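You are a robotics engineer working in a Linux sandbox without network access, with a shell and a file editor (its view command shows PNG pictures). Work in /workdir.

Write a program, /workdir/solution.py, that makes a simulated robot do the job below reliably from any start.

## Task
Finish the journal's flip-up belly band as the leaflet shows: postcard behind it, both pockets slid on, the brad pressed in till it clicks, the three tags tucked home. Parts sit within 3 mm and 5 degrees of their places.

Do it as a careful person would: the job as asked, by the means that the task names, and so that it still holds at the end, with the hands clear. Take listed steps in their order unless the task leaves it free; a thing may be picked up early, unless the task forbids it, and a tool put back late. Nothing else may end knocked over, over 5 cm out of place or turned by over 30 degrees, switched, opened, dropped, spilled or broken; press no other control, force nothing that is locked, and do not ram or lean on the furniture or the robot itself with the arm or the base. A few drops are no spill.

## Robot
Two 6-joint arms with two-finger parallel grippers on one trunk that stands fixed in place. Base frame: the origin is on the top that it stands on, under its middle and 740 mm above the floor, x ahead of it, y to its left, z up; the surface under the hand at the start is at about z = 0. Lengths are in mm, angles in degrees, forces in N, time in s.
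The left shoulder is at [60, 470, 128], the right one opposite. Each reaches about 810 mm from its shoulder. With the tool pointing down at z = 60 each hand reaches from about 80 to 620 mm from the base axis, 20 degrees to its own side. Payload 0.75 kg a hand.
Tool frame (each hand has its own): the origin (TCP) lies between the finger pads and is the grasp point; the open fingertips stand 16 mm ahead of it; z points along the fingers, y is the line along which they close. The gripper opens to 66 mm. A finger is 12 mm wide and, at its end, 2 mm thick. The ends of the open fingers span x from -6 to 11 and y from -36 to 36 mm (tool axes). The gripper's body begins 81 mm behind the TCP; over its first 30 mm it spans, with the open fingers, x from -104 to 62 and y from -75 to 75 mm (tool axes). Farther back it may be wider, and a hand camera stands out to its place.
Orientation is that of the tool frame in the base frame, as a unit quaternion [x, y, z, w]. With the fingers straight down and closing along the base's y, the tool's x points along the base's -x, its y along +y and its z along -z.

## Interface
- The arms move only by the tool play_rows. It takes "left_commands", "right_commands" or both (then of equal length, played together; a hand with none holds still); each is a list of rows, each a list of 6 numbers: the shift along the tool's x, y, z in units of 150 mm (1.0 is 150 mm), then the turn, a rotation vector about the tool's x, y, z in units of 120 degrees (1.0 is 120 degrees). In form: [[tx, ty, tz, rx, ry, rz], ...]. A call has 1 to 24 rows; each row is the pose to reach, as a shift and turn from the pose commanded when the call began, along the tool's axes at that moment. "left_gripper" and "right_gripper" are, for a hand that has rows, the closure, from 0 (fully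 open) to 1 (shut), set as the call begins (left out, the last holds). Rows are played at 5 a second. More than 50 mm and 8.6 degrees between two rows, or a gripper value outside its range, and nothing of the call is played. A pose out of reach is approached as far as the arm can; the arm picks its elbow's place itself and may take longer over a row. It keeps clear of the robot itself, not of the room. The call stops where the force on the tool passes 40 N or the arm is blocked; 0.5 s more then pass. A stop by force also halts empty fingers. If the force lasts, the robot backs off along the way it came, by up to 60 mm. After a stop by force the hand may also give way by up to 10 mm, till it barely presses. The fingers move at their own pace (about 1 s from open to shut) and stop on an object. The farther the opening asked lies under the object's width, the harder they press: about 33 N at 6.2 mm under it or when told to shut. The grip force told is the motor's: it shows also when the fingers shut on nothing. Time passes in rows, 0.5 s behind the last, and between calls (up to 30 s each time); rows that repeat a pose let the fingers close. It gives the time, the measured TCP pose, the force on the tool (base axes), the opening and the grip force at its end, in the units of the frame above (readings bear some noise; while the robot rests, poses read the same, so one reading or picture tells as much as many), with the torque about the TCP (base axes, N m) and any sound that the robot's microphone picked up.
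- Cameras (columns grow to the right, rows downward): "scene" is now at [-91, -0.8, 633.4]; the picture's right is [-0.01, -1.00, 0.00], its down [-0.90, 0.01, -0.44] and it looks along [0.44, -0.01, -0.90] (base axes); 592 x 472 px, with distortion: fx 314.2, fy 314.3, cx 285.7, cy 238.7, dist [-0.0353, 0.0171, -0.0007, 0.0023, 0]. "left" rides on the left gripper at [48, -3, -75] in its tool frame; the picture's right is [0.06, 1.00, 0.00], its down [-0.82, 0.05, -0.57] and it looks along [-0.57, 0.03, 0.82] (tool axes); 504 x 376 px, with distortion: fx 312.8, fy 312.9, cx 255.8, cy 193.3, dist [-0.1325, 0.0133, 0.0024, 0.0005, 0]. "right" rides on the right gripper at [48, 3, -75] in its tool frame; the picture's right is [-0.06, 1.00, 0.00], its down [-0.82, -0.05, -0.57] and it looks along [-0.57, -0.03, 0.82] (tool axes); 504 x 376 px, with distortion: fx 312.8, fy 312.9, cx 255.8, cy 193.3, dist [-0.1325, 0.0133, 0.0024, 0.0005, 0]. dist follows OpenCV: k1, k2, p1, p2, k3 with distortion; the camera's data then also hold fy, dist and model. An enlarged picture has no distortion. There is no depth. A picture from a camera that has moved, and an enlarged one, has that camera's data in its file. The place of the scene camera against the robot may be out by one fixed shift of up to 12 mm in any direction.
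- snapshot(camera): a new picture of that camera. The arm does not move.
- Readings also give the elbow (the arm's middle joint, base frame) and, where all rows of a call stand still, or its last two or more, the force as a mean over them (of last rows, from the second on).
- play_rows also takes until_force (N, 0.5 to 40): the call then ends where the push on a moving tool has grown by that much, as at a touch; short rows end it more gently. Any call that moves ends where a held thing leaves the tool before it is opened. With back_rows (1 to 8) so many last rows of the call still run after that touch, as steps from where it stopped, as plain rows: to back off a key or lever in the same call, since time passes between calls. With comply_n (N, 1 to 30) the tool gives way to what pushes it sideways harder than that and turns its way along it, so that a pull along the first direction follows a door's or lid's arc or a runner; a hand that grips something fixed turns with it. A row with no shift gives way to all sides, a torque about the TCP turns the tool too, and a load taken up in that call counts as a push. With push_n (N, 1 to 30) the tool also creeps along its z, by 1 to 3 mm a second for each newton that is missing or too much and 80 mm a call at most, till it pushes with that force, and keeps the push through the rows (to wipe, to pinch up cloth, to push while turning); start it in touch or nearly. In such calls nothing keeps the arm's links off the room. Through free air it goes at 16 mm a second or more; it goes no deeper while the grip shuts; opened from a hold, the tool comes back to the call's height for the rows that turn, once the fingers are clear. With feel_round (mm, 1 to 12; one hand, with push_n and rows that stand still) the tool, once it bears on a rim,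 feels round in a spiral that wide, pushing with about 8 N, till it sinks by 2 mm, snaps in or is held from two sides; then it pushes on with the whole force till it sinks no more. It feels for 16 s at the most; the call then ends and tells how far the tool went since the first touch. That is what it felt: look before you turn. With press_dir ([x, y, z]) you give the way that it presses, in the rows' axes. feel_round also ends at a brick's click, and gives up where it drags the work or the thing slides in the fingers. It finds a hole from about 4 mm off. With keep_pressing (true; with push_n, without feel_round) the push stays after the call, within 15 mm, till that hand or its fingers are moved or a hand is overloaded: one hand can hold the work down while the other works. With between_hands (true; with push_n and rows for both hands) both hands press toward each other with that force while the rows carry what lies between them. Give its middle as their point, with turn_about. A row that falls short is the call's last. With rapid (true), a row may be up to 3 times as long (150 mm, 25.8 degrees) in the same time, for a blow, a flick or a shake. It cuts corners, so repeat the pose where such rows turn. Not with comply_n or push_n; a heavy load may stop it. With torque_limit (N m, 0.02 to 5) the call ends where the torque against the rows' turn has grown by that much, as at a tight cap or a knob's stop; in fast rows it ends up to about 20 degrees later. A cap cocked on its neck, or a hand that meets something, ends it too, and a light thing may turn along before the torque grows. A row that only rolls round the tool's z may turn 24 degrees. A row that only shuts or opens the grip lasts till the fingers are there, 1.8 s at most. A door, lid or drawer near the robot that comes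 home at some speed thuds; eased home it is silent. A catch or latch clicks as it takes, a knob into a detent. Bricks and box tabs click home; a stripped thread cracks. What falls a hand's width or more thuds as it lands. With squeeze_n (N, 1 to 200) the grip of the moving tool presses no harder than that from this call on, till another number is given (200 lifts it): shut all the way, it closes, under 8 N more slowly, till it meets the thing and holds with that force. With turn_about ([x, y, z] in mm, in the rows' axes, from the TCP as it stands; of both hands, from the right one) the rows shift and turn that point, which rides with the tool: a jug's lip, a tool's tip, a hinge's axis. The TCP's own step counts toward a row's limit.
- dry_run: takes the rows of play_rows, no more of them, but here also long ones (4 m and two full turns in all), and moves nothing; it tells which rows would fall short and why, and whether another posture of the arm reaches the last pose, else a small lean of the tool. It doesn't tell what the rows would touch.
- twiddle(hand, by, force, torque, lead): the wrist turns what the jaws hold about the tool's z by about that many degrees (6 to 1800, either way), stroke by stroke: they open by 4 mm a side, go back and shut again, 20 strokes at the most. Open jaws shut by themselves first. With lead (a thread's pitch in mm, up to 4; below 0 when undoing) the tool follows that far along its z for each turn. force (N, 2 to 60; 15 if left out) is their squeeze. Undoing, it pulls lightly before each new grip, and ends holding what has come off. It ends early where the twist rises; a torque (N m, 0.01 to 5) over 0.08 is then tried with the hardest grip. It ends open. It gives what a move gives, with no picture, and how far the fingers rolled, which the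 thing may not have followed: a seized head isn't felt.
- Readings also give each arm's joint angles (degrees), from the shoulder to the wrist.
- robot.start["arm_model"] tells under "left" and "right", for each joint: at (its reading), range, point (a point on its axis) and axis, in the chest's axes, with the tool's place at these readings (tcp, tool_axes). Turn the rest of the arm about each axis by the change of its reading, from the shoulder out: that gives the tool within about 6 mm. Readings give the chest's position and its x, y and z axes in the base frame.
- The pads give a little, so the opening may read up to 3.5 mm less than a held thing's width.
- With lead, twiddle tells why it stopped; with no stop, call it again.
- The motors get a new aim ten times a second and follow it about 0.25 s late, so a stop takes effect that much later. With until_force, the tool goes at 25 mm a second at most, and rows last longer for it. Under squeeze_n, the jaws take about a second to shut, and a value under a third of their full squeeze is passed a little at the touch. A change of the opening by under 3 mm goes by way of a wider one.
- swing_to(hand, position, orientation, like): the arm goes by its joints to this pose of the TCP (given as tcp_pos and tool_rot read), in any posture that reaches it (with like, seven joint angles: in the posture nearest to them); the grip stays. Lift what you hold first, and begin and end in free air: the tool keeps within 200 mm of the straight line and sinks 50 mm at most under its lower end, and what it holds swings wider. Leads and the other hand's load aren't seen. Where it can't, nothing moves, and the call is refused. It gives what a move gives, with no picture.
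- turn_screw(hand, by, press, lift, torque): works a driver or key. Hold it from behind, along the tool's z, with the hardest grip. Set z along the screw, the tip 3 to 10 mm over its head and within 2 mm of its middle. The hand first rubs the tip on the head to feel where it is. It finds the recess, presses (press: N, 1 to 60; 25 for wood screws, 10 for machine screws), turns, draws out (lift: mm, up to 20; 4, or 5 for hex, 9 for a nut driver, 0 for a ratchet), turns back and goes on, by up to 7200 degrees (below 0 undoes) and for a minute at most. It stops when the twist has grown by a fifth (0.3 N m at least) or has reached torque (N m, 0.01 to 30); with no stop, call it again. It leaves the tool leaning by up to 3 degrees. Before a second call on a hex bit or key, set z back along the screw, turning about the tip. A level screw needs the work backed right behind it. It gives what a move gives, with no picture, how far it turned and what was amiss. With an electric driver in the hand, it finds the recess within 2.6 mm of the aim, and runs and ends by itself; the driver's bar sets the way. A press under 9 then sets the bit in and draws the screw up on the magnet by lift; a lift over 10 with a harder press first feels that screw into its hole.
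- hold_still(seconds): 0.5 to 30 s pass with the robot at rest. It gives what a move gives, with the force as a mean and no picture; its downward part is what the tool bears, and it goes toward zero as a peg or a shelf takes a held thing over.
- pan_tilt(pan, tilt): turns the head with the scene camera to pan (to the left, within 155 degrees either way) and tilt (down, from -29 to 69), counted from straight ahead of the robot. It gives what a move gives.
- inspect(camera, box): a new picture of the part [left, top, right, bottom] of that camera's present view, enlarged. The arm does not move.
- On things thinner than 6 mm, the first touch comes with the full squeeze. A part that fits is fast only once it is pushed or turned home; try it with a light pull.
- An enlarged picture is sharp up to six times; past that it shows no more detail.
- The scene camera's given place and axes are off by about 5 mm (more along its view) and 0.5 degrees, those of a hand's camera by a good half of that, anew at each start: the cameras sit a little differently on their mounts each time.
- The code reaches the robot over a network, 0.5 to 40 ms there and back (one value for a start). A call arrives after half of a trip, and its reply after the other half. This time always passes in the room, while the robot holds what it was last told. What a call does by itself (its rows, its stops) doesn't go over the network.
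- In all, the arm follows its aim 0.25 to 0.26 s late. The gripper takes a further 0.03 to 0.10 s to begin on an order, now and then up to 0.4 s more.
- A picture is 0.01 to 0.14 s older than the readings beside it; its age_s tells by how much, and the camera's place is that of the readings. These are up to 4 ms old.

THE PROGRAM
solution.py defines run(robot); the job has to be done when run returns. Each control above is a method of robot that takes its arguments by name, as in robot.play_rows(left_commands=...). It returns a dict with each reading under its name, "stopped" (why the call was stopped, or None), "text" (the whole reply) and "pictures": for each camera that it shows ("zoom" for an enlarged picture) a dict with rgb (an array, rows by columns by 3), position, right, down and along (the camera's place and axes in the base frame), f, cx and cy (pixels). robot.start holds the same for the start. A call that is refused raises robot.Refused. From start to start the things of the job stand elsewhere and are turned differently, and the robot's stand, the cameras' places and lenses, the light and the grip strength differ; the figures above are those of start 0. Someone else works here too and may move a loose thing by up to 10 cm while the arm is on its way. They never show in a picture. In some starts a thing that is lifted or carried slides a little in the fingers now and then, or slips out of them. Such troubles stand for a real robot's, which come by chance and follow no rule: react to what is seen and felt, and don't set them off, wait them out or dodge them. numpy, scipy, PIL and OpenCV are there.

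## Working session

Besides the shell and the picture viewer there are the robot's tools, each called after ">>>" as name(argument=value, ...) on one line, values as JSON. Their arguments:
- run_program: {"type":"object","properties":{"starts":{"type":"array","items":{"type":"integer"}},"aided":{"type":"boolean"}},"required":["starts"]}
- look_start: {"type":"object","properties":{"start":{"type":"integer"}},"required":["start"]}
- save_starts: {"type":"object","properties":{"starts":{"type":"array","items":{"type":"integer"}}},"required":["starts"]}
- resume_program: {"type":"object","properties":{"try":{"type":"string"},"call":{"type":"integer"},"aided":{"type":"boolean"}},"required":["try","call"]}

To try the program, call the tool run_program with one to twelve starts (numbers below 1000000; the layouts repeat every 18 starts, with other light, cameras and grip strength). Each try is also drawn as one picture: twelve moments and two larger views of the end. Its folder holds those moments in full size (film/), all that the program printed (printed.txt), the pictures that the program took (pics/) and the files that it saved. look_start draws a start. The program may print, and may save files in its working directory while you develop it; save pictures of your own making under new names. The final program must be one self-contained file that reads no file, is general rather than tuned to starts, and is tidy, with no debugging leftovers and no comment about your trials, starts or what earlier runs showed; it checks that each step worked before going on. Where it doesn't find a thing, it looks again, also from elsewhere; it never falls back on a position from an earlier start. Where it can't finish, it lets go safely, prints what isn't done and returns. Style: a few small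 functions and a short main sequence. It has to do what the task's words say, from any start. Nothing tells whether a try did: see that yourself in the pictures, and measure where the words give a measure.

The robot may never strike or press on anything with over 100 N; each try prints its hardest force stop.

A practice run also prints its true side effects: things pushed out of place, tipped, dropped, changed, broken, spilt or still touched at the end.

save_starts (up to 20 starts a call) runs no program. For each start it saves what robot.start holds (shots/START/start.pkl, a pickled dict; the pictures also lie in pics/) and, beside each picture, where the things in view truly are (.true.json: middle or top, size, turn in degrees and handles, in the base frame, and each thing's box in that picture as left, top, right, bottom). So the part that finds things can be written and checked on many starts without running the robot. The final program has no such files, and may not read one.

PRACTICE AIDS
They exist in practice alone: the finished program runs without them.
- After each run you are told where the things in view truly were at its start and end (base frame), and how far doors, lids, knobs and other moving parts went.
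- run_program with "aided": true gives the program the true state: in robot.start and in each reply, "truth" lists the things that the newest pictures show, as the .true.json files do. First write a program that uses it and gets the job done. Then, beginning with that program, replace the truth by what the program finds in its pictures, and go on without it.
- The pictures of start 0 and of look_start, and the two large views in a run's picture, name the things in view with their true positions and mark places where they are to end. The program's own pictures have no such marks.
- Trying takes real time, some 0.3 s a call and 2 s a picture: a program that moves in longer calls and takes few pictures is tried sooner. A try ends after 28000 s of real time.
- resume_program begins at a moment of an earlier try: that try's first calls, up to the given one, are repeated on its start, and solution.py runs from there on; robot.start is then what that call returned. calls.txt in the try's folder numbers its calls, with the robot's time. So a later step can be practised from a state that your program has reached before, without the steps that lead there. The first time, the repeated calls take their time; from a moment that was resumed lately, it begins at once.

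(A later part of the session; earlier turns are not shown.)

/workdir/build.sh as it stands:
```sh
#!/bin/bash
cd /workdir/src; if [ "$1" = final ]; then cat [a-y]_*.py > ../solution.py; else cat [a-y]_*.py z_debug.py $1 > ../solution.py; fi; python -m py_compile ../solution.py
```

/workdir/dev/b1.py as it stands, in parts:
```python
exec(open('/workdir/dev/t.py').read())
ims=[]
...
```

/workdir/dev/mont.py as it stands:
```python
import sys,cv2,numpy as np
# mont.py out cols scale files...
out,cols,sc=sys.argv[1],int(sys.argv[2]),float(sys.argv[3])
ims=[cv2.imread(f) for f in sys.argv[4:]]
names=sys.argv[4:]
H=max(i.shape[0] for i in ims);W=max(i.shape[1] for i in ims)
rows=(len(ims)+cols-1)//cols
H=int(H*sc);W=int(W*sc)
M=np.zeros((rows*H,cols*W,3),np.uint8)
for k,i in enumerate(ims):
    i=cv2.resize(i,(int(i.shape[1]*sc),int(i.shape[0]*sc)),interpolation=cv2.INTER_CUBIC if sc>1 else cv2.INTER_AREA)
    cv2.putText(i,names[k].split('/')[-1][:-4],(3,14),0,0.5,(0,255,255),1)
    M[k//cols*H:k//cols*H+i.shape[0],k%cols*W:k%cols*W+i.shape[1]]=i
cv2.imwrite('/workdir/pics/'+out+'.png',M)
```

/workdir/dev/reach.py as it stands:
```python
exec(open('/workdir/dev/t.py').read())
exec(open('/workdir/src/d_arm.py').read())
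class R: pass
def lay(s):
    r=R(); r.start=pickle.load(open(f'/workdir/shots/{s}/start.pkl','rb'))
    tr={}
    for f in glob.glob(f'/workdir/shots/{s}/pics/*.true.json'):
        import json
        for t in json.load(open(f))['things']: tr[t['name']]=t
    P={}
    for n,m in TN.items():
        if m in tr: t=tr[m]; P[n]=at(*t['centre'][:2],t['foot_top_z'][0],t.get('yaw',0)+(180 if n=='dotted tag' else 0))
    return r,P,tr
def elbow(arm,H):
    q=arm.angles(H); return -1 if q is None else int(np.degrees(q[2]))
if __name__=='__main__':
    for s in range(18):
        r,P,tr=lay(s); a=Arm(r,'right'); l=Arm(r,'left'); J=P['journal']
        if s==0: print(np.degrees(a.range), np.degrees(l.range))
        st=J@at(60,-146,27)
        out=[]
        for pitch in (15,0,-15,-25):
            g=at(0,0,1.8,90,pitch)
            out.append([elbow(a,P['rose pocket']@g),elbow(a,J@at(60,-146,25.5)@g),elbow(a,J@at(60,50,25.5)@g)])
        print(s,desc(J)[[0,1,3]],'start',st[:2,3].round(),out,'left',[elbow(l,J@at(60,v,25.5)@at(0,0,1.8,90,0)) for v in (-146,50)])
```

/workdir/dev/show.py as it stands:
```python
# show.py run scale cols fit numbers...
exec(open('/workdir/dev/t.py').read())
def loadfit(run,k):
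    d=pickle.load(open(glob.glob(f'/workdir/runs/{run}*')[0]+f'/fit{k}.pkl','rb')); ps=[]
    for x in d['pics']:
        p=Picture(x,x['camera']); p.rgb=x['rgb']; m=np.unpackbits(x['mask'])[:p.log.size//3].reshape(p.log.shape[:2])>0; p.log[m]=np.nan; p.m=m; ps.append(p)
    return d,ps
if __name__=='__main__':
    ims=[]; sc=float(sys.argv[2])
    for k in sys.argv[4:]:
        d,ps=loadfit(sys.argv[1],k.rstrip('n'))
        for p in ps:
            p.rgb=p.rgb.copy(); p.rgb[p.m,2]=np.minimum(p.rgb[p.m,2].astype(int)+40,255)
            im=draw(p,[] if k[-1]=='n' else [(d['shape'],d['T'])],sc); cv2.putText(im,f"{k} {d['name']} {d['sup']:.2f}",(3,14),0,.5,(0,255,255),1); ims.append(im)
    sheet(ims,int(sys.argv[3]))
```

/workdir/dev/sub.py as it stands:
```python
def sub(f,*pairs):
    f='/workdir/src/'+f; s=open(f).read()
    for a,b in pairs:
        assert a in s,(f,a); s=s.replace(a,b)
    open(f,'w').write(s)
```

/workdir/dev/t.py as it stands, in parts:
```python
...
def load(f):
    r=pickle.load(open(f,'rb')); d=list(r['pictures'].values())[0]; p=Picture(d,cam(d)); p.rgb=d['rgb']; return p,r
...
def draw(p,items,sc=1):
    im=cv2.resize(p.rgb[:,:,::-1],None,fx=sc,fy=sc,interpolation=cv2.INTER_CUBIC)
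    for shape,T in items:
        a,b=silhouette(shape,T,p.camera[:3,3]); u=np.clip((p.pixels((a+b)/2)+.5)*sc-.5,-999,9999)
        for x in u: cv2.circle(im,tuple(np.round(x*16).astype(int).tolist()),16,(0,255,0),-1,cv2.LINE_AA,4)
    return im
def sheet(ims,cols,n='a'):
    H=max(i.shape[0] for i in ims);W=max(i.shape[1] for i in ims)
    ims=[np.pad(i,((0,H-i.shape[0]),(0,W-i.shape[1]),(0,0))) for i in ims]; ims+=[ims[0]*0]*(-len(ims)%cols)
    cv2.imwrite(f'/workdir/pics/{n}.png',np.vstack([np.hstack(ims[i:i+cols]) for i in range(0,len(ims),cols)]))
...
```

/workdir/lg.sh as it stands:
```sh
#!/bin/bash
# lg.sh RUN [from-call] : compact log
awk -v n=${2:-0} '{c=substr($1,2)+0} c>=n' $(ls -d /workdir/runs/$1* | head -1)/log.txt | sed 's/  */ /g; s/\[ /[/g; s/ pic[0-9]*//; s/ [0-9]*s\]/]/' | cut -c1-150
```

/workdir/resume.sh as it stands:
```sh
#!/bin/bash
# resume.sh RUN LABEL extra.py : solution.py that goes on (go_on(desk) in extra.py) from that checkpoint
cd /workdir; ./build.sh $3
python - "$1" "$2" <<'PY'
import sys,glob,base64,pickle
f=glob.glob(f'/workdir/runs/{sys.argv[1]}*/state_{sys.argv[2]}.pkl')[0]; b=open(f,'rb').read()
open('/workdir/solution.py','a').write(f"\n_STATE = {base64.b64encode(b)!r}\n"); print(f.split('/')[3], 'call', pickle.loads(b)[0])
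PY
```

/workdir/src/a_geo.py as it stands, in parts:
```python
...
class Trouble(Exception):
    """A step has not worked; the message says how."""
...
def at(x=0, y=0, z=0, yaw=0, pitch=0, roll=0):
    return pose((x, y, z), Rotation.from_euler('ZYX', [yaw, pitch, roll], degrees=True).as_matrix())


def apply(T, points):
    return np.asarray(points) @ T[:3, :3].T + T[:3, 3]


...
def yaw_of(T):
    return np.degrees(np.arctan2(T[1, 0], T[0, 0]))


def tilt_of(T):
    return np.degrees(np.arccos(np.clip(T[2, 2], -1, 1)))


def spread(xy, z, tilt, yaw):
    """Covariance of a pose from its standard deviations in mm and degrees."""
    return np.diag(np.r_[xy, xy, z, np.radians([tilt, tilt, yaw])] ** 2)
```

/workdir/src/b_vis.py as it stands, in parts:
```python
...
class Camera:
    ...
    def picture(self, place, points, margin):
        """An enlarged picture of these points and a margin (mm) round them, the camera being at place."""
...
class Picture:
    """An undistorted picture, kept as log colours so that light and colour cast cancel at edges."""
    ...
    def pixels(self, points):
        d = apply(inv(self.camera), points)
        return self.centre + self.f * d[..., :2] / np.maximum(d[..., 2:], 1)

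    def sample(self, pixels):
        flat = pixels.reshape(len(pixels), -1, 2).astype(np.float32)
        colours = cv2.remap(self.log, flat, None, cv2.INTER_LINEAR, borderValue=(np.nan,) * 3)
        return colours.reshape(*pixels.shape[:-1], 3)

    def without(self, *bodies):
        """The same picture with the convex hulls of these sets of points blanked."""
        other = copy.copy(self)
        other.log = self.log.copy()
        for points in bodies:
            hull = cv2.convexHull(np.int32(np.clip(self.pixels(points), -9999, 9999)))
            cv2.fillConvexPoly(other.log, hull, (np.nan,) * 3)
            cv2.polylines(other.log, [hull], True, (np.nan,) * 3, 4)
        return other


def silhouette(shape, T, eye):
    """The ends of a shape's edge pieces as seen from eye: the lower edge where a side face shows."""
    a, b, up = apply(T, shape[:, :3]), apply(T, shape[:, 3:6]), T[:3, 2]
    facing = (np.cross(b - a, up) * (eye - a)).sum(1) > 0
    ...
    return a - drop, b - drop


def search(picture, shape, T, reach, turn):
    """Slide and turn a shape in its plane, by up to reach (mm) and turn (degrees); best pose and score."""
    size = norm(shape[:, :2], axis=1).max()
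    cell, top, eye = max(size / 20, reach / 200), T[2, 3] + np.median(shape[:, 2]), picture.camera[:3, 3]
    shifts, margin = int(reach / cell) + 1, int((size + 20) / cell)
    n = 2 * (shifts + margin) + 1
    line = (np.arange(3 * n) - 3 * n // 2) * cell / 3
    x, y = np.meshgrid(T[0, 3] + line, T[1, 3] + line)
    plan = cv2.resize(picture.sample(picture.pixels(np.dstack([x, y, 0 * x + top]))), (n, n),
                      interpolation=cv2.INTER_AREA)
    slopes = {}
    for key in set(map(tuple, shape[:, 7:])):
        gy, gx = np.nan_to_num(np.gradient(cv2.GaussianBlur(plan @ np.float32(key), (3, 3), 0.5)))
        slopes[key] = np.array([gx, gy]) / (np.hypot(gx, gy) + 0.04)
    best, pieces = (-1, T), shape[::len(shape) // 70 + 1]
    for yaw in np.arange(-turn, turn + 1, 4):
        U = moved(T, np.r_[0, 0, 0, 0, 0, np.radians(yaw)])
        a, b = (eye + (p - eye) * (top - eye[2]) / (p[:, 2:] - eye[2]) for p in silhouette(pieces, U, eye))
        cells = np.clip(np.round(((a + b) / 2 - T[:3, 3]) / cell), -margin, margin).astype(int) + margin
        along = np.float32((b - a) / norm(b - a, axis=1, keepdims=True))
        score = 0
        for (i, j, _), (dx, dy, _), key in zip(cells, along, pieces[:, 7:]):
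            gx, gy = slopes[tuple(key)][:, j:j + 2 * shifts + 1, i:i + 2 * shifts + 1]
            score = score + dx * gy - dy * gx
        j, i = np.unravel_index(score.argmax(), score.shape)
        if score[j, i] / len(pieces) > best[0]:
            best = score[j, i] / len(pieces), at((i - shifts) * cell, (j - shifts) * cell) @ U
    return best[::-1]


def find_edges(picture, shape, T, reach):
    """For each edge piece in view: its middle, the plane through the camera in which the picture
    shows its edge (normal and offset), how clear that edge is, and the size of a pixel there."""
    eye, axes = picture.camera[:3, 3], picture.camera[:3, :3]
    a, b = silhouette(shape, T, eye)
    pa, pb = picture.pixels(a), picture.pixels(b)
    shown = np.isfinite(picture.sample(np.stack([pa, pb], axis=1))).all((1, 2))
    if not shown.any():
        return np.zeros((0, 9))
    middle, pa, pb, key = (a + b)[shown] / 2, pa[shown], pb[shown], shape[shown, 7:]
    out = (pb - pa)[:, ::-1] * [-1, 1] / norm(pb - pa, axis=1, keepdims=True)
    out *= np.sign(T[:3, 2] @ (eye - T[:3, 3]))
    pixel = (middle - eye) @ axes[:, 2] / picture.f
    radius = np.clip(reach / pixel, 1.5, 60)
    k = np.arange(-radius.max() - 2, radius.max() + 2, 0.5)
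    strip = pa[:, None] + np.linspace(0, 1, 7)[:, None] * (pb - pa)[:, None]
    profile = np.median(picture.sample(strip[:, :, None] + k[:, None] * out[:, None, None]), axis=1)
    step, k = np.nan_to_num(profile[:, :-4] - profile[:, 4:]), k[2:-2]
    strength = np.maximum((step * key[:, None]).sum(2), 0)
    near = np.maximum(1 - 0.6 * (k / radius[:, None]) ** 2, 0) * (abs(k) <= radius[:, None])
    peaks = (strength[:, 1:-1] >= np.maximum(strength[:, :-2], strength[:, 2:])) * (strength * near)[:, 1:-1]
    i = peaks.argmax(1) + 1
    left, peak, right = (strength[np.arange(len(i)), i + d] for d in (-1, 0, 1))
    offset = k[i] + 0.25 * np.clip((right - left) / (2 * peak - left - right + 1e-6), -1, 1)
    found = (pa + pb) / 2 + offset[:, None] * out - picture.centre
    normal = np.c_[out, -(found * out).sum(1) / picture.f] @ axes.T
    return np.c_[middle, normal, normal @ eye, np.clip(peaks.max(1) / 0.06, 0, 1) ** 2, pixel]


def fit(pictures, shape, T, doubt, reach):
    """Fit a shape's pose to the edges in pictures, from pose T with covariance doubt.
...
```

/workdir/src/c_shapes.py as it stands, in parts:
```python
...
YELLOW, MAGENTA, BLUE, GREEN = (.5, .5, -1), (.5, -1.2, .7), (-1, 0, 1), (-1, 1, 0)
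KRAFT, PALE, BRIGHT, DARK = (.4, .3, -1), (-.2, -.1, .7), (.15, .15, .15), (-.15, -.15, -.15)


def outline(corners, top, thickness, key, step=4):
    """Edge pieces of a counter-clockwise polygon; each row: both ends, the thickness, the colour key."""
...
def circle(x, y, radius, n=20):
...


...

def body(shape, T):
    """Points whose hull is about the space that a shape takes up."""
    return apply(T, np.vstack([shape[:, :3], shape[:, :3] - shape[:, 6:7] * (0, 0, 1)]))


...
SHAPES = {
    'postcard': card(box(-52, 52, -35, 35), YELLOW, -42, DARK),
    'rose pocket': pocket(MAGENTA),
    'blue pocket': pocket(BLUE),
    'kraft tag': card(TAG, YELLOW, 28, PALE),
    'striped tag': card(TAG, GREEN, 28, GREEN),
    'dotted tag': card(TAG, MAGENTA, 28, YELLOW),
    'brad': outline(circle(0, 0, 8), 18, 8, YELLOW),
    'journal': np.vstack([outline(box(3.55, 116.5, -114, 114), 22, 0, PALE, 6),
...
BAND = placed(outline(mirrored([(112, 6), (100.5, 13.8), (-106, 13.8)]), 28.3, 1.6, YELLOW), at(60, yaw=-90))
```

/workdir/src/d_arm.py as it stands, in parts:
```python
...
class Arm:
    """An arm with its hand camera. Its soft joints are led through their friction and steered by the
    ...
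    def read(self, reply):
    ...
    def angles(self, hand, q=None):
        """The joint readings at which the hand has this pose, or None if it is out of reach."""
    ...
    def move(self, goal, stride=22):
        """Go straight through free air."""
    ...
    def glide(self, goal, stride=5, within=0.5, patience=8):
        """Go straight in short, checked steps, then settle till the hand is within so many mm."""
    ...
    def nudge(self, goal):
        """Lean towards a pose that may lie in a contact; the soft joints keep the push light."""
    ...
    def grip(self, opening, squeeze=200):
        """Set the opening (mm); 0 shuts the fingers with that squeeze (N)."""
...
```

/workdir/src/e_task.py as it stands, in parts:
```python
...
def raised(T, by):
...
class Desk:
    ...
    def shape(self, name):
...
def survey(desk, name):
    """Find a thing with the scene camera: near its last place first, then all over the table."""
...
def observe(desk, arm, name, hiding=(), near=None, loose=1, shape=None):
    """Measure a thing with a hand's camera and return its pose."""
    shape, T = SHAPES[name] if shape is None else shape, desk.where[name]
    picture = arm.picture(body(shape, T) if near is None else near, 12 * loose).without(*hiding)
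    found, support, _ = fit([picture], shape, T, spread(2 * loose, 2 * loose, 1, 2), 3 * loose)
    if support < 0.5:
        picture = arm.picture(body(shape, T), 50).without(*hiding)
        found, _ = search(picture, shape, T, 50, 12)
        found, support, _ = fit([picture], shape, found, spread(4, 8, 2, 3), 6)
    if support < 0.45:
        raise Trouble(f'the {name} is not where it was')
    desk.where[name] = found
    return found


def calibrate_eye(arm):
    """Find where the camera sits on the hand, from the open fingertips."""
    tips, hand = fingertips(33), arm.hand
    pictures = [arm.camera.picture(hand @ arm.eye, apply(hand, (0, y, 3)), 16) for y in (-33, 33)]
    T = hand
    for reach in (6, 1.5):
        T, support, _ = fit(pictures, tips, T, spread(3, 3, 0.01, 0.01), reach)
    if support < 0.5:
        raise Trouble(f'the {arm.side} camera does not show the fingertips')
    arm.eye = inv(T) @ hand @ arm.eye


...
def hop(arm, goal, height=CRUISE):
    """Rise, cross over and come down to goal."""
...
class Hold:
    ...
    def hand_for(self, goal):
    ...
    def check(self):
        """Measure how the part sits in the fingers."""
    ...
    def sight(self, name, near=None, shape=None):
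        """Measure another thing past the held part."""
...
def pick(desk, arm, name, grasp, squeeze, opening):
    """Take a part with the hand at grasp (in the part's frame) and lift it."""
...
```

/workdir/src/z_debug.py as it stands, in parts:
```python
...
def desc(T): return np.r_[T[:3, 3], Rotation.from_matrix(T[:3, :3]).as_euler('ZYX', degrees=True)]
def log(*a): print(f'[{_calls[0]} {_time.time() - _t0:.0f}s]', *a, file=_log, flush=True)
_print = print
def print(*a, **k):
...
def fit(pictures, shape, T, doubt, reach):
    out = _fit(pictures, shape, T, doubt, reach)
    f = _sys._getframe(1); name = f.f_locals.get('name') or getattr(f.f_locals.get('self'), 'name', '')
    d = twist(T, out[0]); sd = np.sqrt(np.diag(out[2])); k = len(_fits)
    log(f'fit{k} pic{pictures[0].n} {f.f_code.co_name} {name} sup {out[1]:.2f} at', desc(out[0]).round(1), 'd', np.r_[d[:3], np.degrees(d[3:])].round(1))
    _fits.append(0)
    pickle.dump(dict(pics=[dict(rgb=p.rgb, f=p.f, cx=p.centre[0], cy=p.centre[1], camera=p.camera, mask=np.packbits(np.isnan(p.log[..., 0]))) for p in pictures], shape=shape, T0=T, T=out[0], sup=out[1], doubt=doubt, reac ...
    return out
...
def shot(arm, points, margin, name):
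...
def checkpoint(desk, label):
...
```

View /workdir/pics/a.png

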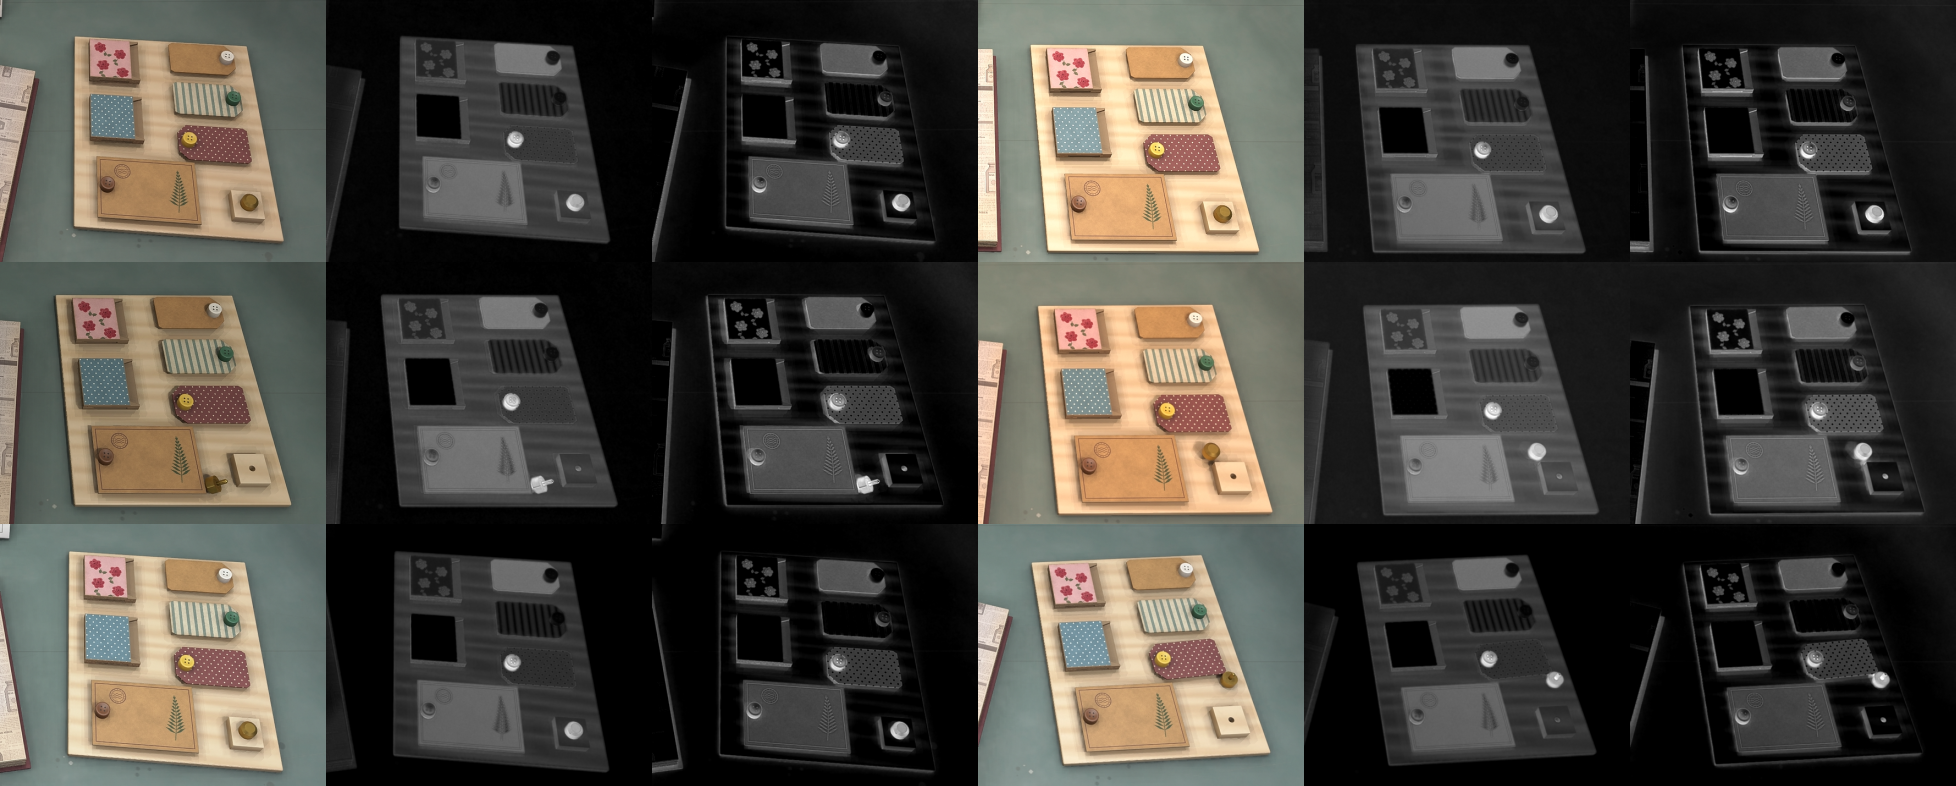

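```bash
cd /workdir; cp -r src src_bak1; python - <<'E'
exec(open('dev/sub.py').read())
sub('b_vis.py',
("""    def without(self, *bodies):""","""    def plan(self, middle, cell, n):
        \"\"\"The level plane through a point as seen from above, in n by n cells of so many mm.\"\"\"
        line = (np.arange(3 * n) - 3 * n // 2) * cell / 3
        x, y = np.meshgrid(middle[0] + line, middle[1] + line)
        fine = self.sample(self.pixels(np.dstack([x, y, 0 * x + middle[2]])))
        return cv2.resize(fine, (n, n), interpolation=cv2.INTER_AREA)

    def without(self, *bodies):"""),
("""    n = 2 * (shifts + margin) + 1
    line = (np.arange(3 * n) - 3 * n // 2) * cell / 3
    x, y = np.meshgrid(T[0, 3] + line, T[1, 3] + line)
    plan = cv2.resize(picture.sample(picture.pixels(np.dstack([x, y, 0 * x + top]))), (n, n),
                      interpolation=cv2.INTER_AREA)
    slopes = {}
""","""    plan, slopes = picture.plan((*T[:2, 3], top), cell, 2 * (shifts + margin) + 1), {}
"""),
("""def find_edges(picture""","""def spot(picture, key, T, reach):
    \"\"\"Slide a pose, by up to reach (mm), onto the round patch that is strongest in a colour key.\"\"\"
    cells = int(reach / 1.5) + 5
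    strength = np.nan_to_num(picture.plan(T[:3, 3], 1.5, 2 * cells + 1) @ np.float32(key), nan=-9)
    patches = cv2.blur(cv2.erode(strength, cv2.getStructuringElement(cv2.MORPH_ELLIPSE, (7, 7))), (3, 3))
    j, i = np.unravel_index(patches.argmax(), patches.shape)
    return at((i - cells) * 1.5, (j - cells) * 1.5) @ T


def find_edges(picture"""),
("""    a, b = silhouette(shape, T, eye)
    pa, pb =""","""    shape = shape(apply(inv(T), eye)) if callable(shape) else shape
    a, b = silhouette(shape, T, eye)
    pa, pb ="""))
sub('c_shapes.py',
("KRAFT, PALE, BRIGHT, DARK = (.4, .3, -1), (-.2, -.1, .7), (.15, .15, .15), (-.15, -.15, -.15)",
 "KRAFT, PALE, BRIGHT, DARK = (.4, .3, -1), (-.2, -.1, .7), (.15, .15, .15), (-.15, -.15, -.15)\nBRASS = (.15, .3, -.8)"),
("""def body(shape, T):
    \"\"\"Points whose hull is about the space that a shape takes up.\"\"\"
""","""def rings(*sizes):
    return np.array([(x, y, z) for radius, z in sizes for x, y in circle(0, 0, radius, 24)])


# The brad's frame: the middle of its head, z away from the pin.
HEAD, PIN = rings((8, -4), (8, 4), (5, 7)), rings((1.2, -14), (2, -13), (2, -10), (2, -7), (2, -4))


def brad(eye):
    \"\"\"The brad's outline as seen from a point in its own frame.\"\"\"
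    across = np.linalg.svd(eye[None])[2][1:]
    across[0] *= np.sign(np.cross(*across) @ eye * eye[2])

    def flat(points):
        return np.float32(points @ across.T / (1 - points @ eye / (eye @ eye))[..., None])
    rows = []
    for part, other in ((HEAD, PIN), (PIN, HEAD)):
        corners, cover = part[cv2.convexHull(flat(part), returnPoints=False).ravel()], cv2.convexHull(flat(other))
        for a, b in zip(corners, np.roll(corners, -1, axis=0)):
            cuts = np.linspace(a, b, int(norm(b - a) / 2.5) + 2)
            rows += [np.r_[p, q, 0, BRASS] for p, q in zip(cuts, cuts[1:]) if norm(flat(p) - flat(q)) > 0.6
                     and cv2.pointPolygonTest(cover, flat((p + q) / 2).tolist(), False) < 0]
    return np.array(rows)


def body(shape, T):
    \"\"\"Points whose hull is about the space that a shape takes up.\"\"\"
    if shape is brad:
        return apply(T, np.vstack([HEAD, PIN]))
"""),
("'brad': outline(circle(0, 0, 8), 18, 8, YELLOW),","'brad': brad,"))
s=open('dev/t.py').read().replace("        a,b=silhouette(shape,T,p.camera[:3,3])","        shape=shape(apply(inv(T),p.camera[:3,3])) if callable(shape) else shape\n        a,b=silhouette(shape,T,p.camera[:3,3])"); open('dev/t.py','w').write(s)
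E
cat > dev/b2.py <<'E'
exec(open('/workdir/dev/t.py').read())
for s in range(18):
    out=[]
    for n in ('board',):
        p,r=load(f'/workdir/surv/{n}{s}.pkl'); t=[t for t in r['truth'] if 'brad' in t['name']][0]
        T=spot(p,BRASS,at(270,-100,22),300); out.append((T[:2,3]-t['centre'][:2]).round(0))
    print(s,*out,end=' | ')
print()
def ld(f):
    d=pickle.load(open(f,'rb')); p=Picture(d,d['camera']); p.rgb=d['rgb']; return p
ims=[]
for s,c in ((3,(232,-266)),(7,(142,-238)),(9,(139,-260))):
    ps=[ld(f'/workdir/runs/028_start{s}/b{i}.pkl') for i in range(3)]
    T0=spot(ps[0],BRASS,at(*c,21),30); T1=spot(ps[1],BRASS,at(*c,21),30); print(s,T0[:3,3],T1[:3,3])
    res=[]; t0=time.time()
    for tilt,yaw in [(0,0),(180,0)]+[(t,y) for t in (90,135) for y in range(0,360,45)]:
        T=at(*(T0[:3,3]+T1[:3,3])/2,yaw,tilt)
        T,sup,_=fit(ps[:2],brad,T,spread(3,5,5,5),6)
        T,sup,_=fit(ps[:2],brad,T,spread(2,2,15,15),2)
        res.append((round(sup,2),tilt,yaw,T))
    res.sort(key=lambda x:-x[0]); print(time.time()-t0)
    for sup,tilt,yaw,T in res[:5]: print('  ',sup,tilt,yaw,T[:3,3],T[:3,2],round(tilt_of(T)))
    ims+=[draw(p,[(brad,res[0][3])],1) for p in ps]
sheet(ims,3)
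E
python dev/b2.py
```

```text
0 [  6. -13.] | 1 [-6.  7.] | 2 [-1. -6.] | 3 [4. 4.] | 4 [-1. 12.] | 5 [ 2. -6.] | 6 [-8. -5.] | 7 [-1.  3.] | 8 [10. -2.] | 9 [  8. -10.] | 10 [-6. -2.] | 11 [ 4. -2.] | 12 [14. -2.] | 13 [ 9. -8.] | 14 [0. 0.] | 15 [2. 0.] | 16 [5. 0.] | 17 [ 12. -13.] | 
3 [ 236.5 -261.5   21. ] [ 230.5 -266.    21. ]
2.9496798515319824
   0.67 0 0 [ 230.62 -262.91   22.1 ] [0.03 0.06 1.  ] 3
   0.66 180 0 [ 230.83 -262.56   22.94] [ 0.03 -0.02 -1.  ] 178
   0.61 135 45 [ 230.94 -262.96   22.76] [ 0.05  0.68 -0.73] 137
   0.6 90 180 [ 230.75 -262.83   22.82] [-0.95 -0.16  0.28] 74
   0.6 90 270 [ 230.47 -263.08   22.66] [-0.07 -0.99  0.07] 86
7 [ 136. -232.   21.] [ 139.  -230.5   21. ]
3.5785484313964844
   0.81 135 90 [ 138.05 -231.38   15.89] [-0.01  0.71 -0.7 ] 135
   0.68 135 0 [ 137.32 -230.93   16.68] [ 0.39  0.08 -0.92] 157
   0.65 180 0 [ 137.97 -231.46   17.47] [ 0.01  0.27 -0.96] 164
   0.65 135 45 [ 137.38 -231.01   16.82] [ 0.38  0.09 -0.92] 157
   0.61 90 270 [ 138.13 -230.5    16.2 ] [-0.06 -0.84  0.54] 57
9 [ 142. -263.   21.] [ 140.5 -263.    21. ]
3.3272695541381836
   0.81 180 0 [ 140.3  -261.58   24.28] [ 0.09  0.01 -1.  ] 175
   0.77 0 0 [ 140.39 -261.53   23.99] [-0.14 -0.02  0.99] 8
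   0.72 135 315 [ 140.14 -261.65   24.41] [ 0.25 -0.04 -0.97] 166
   0.7 135 270 [ 140.23 -261.62   24.38] [ 0.1  -0.1  -0.99] 172
   0.59 135 90 [ 140.06 -261.76   24.4 ] [ 0.05  0.84 -0.53] 122
```

View /workdir/pics/a.png

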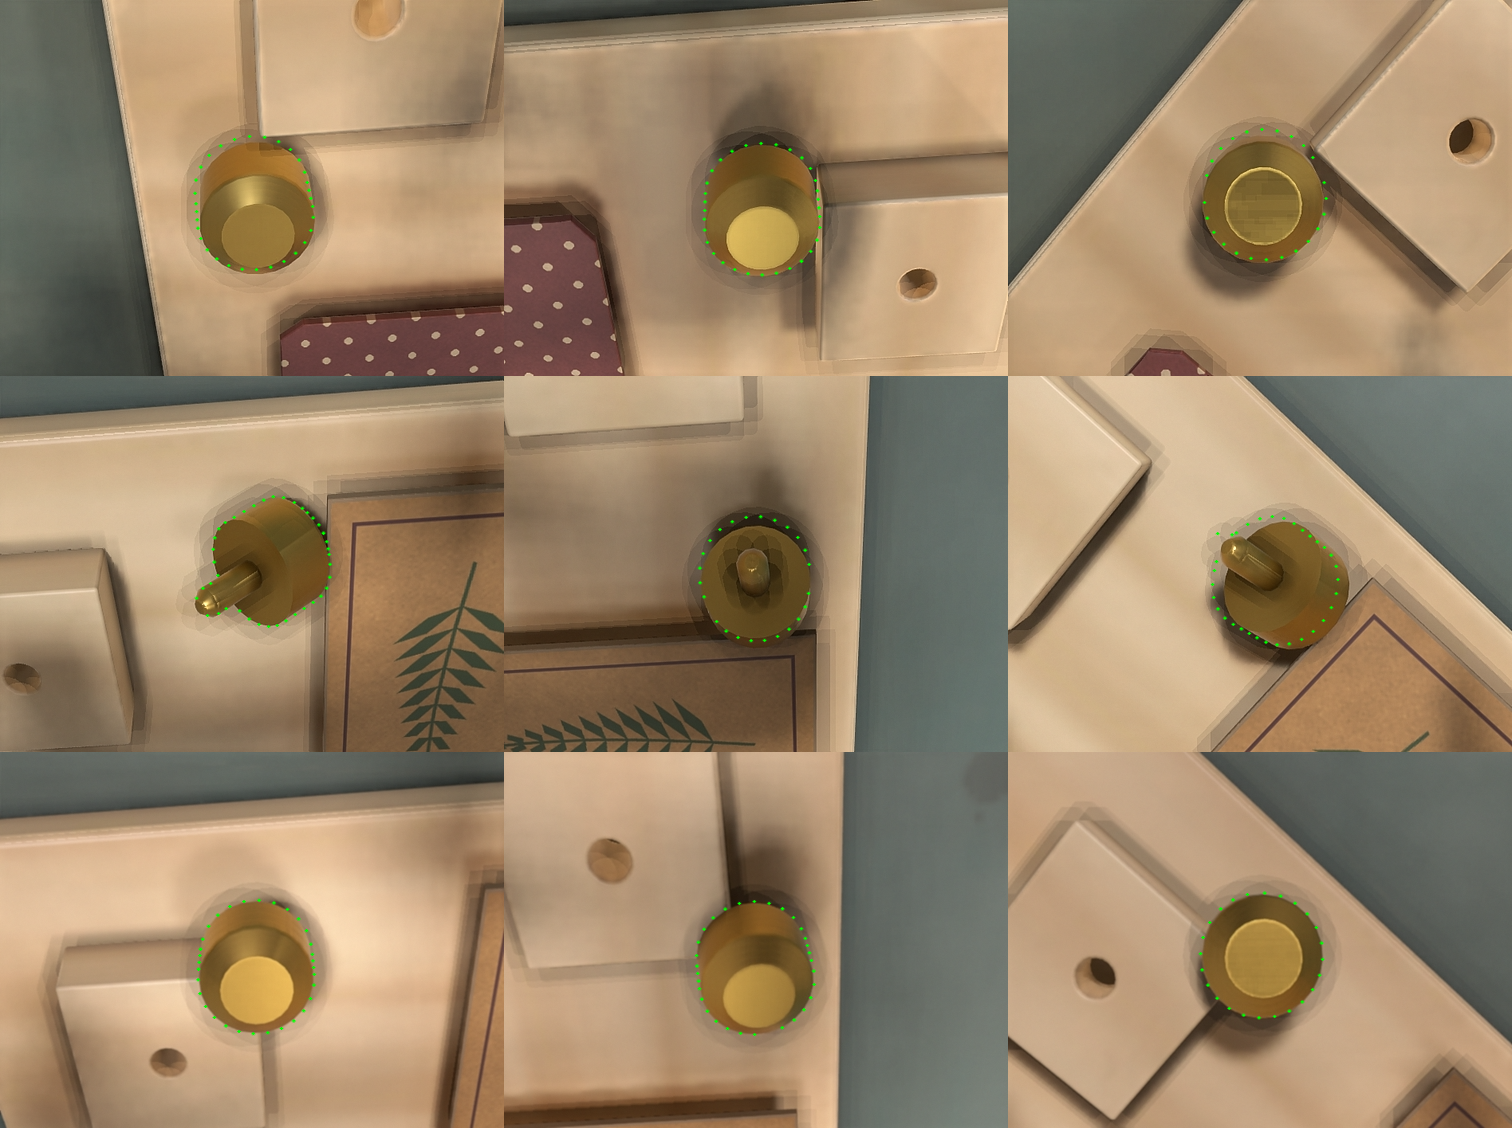

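```bash
cd /workdir; cat > dev/r2.py <<'E'
__name__='x'
exec(open('/workdir/dev/reach.py').read())
for s in range(18):
    r,P,tr=lay(s); a=Arm(r,'right'); l=Arm(r,'left'); J=P['journal']; B=P['brad']
    if s==0: print(np.degrees(a.range).T, [ (k,v) for k,v in tr['belly band'].items() if k!='box'])
    bear=np.degrees(np.arctan2(*(B[:2,3]-a.points[0,:2])[::-1]))
    views=[elbow(a,at(*B[:2,3],50,bear+t)@at(-30,pitch=-35)) for t in (-90,-60,60,90)]
    arc=lambda ang,rad,yaw,p: J@at(50,106-rad*np.cos(np.radians(ang)),28+rad*np.sin(np.radians(ang)),yaw,p)
    fold=[[elbow(a,arc(ang,140,yaw,p)) for ang in (170,110,50)] for yaw,p in ((180,-65),(160,-60))]
    print(s,desc(J)[[0,1,3]],views,fold,[elbow(a,J@at(60,-94,30,y,-25)) for y in (90,135,180)],[elbow(l,J@at(60,-94,30,y,-25)) for y in (90,45,0)])
for e in (15,25,45):
  for x in (200,250,300):
    q=a.angles(at(x,0,115,90,e-90)); p=l.angles(at(x,0,115,-90,e-90)); print(e,x,None if q is None else np.degrees(q).round(),None if p is None else np.degrees(p).round())
E
python dev/r2.py
```

```text
[[-175. -104.    2. -175. -105. -175.]
 [ 175.   70.  178.  175.  126.  175.]] [('name', 'belly band'), ('centre', [382.0, 5.0, 132.0]), ('moves', 'turns'), ('axis', [0.21, 0.98, 0.0]), ('pivot', [370.0, 8.0, 28.0]), ('now', 97.0), ('shut_open', [0.0, 150.0])]
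0 [ 281.   88. -102.] [129, 143, 143, 129] [[83, 95, 113], [91, 98, 111]] [62, 85, 93] [104, 116, 114]
1 [245.  65. -91.] [135, 149, 149, 135] [[75, 92, 116], [87, 99, 118]] [83, 101, 105] [88, 105, 108]
2 [ 214.   77. -106.] [135, 149, 149, 135] [[107, 113, 122], [111, 112, 116]] [61, 85, 97] [104, 117, 117]
3 [274.  80. -85.] [126, 141, 141, 126] [[44, 73, 105], [65, 84, 110]] [84, 100, 101] [87, 104, 108]
4 [248.  86. -93.] [136, 149, 149, 136] [[74, 90, 113], [85, 96, 114]] [74, 94, 99] [96, 111, 114]
5 [219.  80. -98.] [135, 149, 149, 135] [[92, 103, 120], [100, 106, 117]] [70, 91, 100] [99, 113, 115]
6 [245.  72. -99.] [135, 149, 149, 135] [[89, 101, 119], [97, 104, 117]] [72, 93, 101] [98, 112, 113]
7 [223.  71. -95.] [130, 145, 145, 130] [[88, 101, 120], [96, 105, 119]] [77, 96, 104] [94, 109, 112]
8 [247.  94. -61.] [135, 148, 148, 135] [[-1, -1, 83], [-1, 48, 96]] [98, 106, 98] [-1, 91, 103]
9 [237.  58. -97.] [134, 148, 148, 134] [[90, 103, 122], [99, 107, 120]] [79, 98, 105] [92, 107, 109]
10 [217.  77. -98.] [130, 145, 145, 130] [[93, 104, 120], [100, 107, 118]] [71, 92, 101] [98, 113, 115]
11 [234.  56. -85.] [134, 148, 148, 134] [[67, 88, 116], [82, 96, 119]] [92, 107, 109] [80, 98, 104]
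12 [284.  76. -93.] [125, 140, 140, 125] [[65, 84, 110], [78, 91, 112]] [77, 95, 99] [93, 108, 109]
13 [221.  95. -82.] [132, 147, 147, 132] [[54, 78, 108], [71, 87, 112]] [83, 99, 101] [89, 106, 113]
14 [ 219.   95. -102.] [129, 143, 143, 129] [[97, 105, 118], [102, 106, 113]] [58, 83, 94] [106, 119, 120]
15 [277.  91. -78.] [127, 142, 142, 127] [[-1, 54, 97], [43, 71, 104]] [87, 100, 98] [83, 101, 107]
16 [ 225.   76. -106.] [132, 146, 146, 132] [[105, 112, 122], [109, -1, 116]] [61, 85, 97] [104, 117, 117]
17 [273.  76. -84.] [129, 143, 143, 129] [[42, 72, 106], [65, 84, 111]] [86, 101, 102] [84, 102, 107]
15 200 [  62.   11.  132.  139.   43. -155.] [  62.   11.  132.  139.   43. -155.]
15 250 [  54.   14.  126.  127.   45. -148.] [  54.   14.  126.  127.   45. -148.]
15 300 [  48.   18.  119.  118.   47. -141.] [  48.   18.  119.  118.   47. -141.]
25 200 [  63.    7.  127.  122.   29. -138.] [  63.    7.  127.  122.   29. -138.]
25 250 [  55.   11.  122.  110.   33. -130.] [  55.   11.  122.  110.   33. -130.]
25 300 [  49.   15.  115.  101.   37. -124.] [  49.   15.  115.  101.   37. -124.]
45 200 [ 66.   6. 114.  45.  24. -59.] [ 66.   6. 114.  44.  24. -59.]
45 250 [ 59.  10. 109.  48.  29. -66.] [ 59.  10. 109.  47.  29. -66.]
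45 300 [ 53.  14. 102.  48.  35. -70.] [ 53.  14. 102.  48.  35. -70.]
```

```bash
cd /workdir; python - <<'E'
exec(open('dev/sub.py').read())
sub('e_task.py',
("""    shape, T = SHAPES[name] if shape is None else shape, desk.where[name]
    picture = arm.picture(body(shape, T) if near is None else near, 12 * loose).without(*hiding)
    found, support, _ = fit([picture], shape, T, spread(2 * loose, 2 * loose, 1, 2), 3 * loose)
    if support < 0.5:
        picture = arm.picture(body(shape, T), 50).without(*hiding)
        found, _ = search(picture, shape, T, 50, 12)
        found, support, _ = fit([picture], shape, found, spread(4, 8, 2, 3), 6)
""","""    shape, T = SHAPES[name] if shape is None else shape, desk.where[name]
    picture = arm.picture(body(shape, T) if near is None else near, 12 * loose).without(*hiding)
    doubt = spread(2 * loose, 0.4 if shape is brad else 2 * loose, 1, 2)
    found, support, _ = fit([picture], shape, T, doubt, 3 * loose)
    if support < 0.5 and shape is not brad:
        picture = arm.picture(body(shape, T), 50).without(*hiding)
        found, _ = search(picture, shape, T, 50, 12)
        found, support, _ = fit([picture], shape, found, spread(4, 8, 2, 3), 6)
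"""),
("""def calibrate_eye(arm):""","""def bearing(arm, T):
    return np.degrees(np.arctan2(*(T[:2, 3] - arm.points[0, :2])[::-1]))


def find_brad(desk, arm):
    \"\"\"Find the brad by its colour, then where it is and how it lies from two low views.\"\"\"
    button = [body(SHAPES['dotted tag'][-20:], desk.where['dotted tag'])]
    T = at(270, -50, 22)
    T = spot(desk.scene.picture(desk.outlook, T[:3, 3], 330).without(*button), BRASS, T, 350)
    pictures, lines = [], []
    for turn in (-60, 60):
        hop(arm, at(*T[:2, 3], 55, bearing(arm, T) + turn) @ at(-35, pitch=-35))
        T = spot(arm.picture(T[:3, 3], 45).without(*button), BRASS, T, 35)
        pictures.append(arm.picture(T[:3, 3], 22))
        across = np.linalg.svd([T[:3, 3] - pictures[-1].camera[:3, 3]])[2][1:]
        lines.append(np.c_[across, across @ T[:3, 3]])
    lines = np.vstack(lines)
    middle, best = np.linalg.lstsq(lines[:, :3], lines[:, 3], rcond=None)[0], (0, None)
    for tilt, yaw in [(0, 0), (180, 0)] + [(tilt, yaw) for tilt in (90, 135) for yaw in range(0, 360, 45)]:
        T, _, _ = fit(pictures, brad, at(*middle, yaw, tilt), spread(3, 3, 5, 5), 6)
        T, support, _ = fit(pictures, brad, T, spread(2, 2, 15, 15), 2)
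        best = max(best, (support, T), key=lambda x: x[0])
    if best[0] < 0.5:
        raise Trouble('the brad is not to be seen')
    desk.where['brad'] = best[1]
    return best[1]


def calibrate_eye(arm):"""))
sub('z_debug.py',
("""    log(f'fit{k} pic""","""    if f.f_code.co_name == 'find_brad':
        if reach > 3: return out
        if out[1] <= f.f_locals['best'][0]: _print(f"   hyp {f.f_locals['tilt']} {f.f_locals['yaw']} {out[1]:.2f} tilt {tilt_of(out[0]):.0f}", file=_steplog); return out
    log(f'fit{k} pic"""),
("shape=shape, T0=T","shape='brad' if shape is brad else shape, T0=T"))
s=open('dev/show.py').read().replace("    return d,ps","    if isinstance(d['shape'],str): d['shape']=brad\n    return d,ps"); open('dev/show.py','w').write(s)
E
cat > src/x1.py <<'E'

def go_on(desk):
    arm = desk.right
    survey(desk, 'dotted tag')
    T = find_brad(desk, arm)
    desk.where['brad'] = at(*T[:3, 3], yaw_of(desk.where['journal']) + 135)
    hold = pick(desk, arm, 'brad', at(0, 0, -0.5, 0, -25), 200, 30)
    place = at(60, -94, 32.3, 135)
    hop(arm, hold.hand_for(raised(desk.where['journal'] @ place, 25)))
    both = np.vstack([SHAPES['journal'], BAND])
    for h, w in ((14, 1), (11.5, 0.5)):
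        hold.check()
        J = hold.sight('journal')
        arm.glide(hold.hand_for(raised(J @ place, h)), within=w)
    shot(arm, hold.body(), 15, 'p0'); checkpoint(desk, 'above')
    for h in (9, 7, 5, 3, 1, -1, -3, -5, -8):
        arm.nudge(hold.hand_for(raised(J @ place, h)))
        log('press', h, desc(inv(J @ place) @ hold.pose))
        if h in (5, -1, -8): shot(arm, hold.body(), 15, f'p{10-h}')
    arm.nudge(hold.hand_for(raised(J @ place, 0)))
    arm.grip(30); arm.move(raised(arm.hand, 50), stride=8); shot(arm, apply(J @ place, (0, 0, 0)), 30, 'p99')
E
./resume.sh 027 slide_blue x1.py
```

```text
027_start0 call 214
```

>>> resume_program(try="027_start0", call=214, aided=true)

```text
start 0: the program crashed; ended at 262 s after 13 calls; force stops 0; side effects: none; picture: runs/030_start0/film.png
truly, at the start (base frame, mm): open journal middle [281.0, 88.0, 14.0], turned -102.0 degrees; fern postcard middle [219.0, -160.0, 20.0], turned -95.0 degrees; rose pocket middle [383.0, -143.0, 20.0], turned -95.0 degrees; blue pocket middle [303.0, -136.0, 20.0], turned -95.0 degrees; kraft button tag middle [388.0, -249.0, 20.0], turned -95.0 degrees; striped button tag middle [330.0, -244.0, 20.0], turned -95.0 degrees; dotted button tag middle [273.0, -239.0, 20.0], turned -95.0 degrees; brass brad middle [200.0, -258.0, 20.0], turned -95.0 degrees; belly band middle [382.0, 5.0, 132.0], turned to 97.0 degrees (shut 0.0, open 150.0); belly band leaflet middle [571.0, 194.0, 133.0], turned -93.0 degrees; ephemera board middle [298.0, -196.0, 10.0], turned -95.0 degrees
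truly, at the end (base frame, mm): open journal middle [282.0, 90.0, 14.0], turned -102.0 degrees; fern postcard middle [274.0, 30.0, 27.0], turned -102.0 degrees; rose pocket middle [317.0, 20.0, 29.0], turned -102.0 degrees; blue pocket middle [230.0, 40.0, 29.0], turned -102.0 degrees; kraft button tag middle [388.0, -249.0, 20.0], turned -95.0 degrees; striped button tag middle [330.0, -244.0, 20.0], turned -95.0 degrees; dotted button tag middle [273.0, -239.0, 20.0], turned -95.0 degrees; brass brad middle [200.0, -258.0, 20.0], turned -95.0 degrees; ephemera board middle [298.0, -196.0, 10.0], turned -95.0 degrees; pink toddler t-shirt middle [338.0, 555.0, 23.0]; belly band middle [269.0, 32.0, 28.0], turned to -0.0 degrees (shut 0.0, open 150.0); folded toddler t-shirt middle [70.0, 760.0, 36.0], turned -89.0 degrees
truly, parts that move: belly band turns from 0 (shut) to 150 (open) degrees: 97 at the start, -0 to 97 on the way, -0 at the end
Traceback (most recent call last):
  File "solution.py", line 876, in run
    go_on(_built(st, _Spy(robot), {}))
    ~~~~~^^^^^^^^^^^^^^^^^^^^^^^^^^^^^
  File "solution.py", line 885, in go_on
    T = find_brad(desk, arm)
  File "solution.py", line 530, in find_brad
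    raise Trouble('the brad is not to be seen')
<run_path>.Trouble: the brad is not to be seen
```

```bash
cd /workdir; ./lg.sh 030; grep hyp runs/030*/steps.txt | head -20; ls runs/030*/pics; python dev/mont.py a 4 0.8 $(ls runs/030*/pics/*.png | tail -7)
```

```text
[216] fit0 survey dotted tag sup 0.89 at [268.6 -242.8 14.3 85.6 -0.4 0.9] d [0.7 -1. -0.7 0.5 0.8 1.6]
[227] fit1 find_brad sup 0.46 at [192.9 -263.2 22.5 -6.8 -3.4 -4.6] d [0.2 -0. -0. -0.8 -1.3 -10.5]
   hyp 180 0 0.39 tilt 179
   hyp 90 0 0.39 tilt 82
   hyp 90 45 0.32 tilt 83
   hyp 90 90 0.34 tilt 97
   hyp 90 135 0.26 tilt 96
   hyp 90 180 0.37 tilt 115
   hyp 90 225 0.34 tilt 88
   hyp 90 270 0.34 tilt 90
   hyp 90 315 0.37 tilt 83
   hyp 135 0 0.34 tilt 132
   hyp 135 45 0.29 tilt 129
   hyp 135 90 0.39 tilt 124
   hyp 135 135 0.39 tilt 126
   hyp 135 180 0.37 tilt 123
   hyp 135 225 0.29 tilt 129
   hyp 135 270 0.38 tilt 124
   hyp 135 315 0.42 tilt 129
246_zoom.json
246_zoom.png
247_zoom.json
247_zoom.png
249_zoom.json
249_zoom.png
253_zoom.json
253_zoom.png
254_zoom.json
254_zoom.png
259_zoom.json
259_zoom.png
260_zoom.json
260_zoom.png
```

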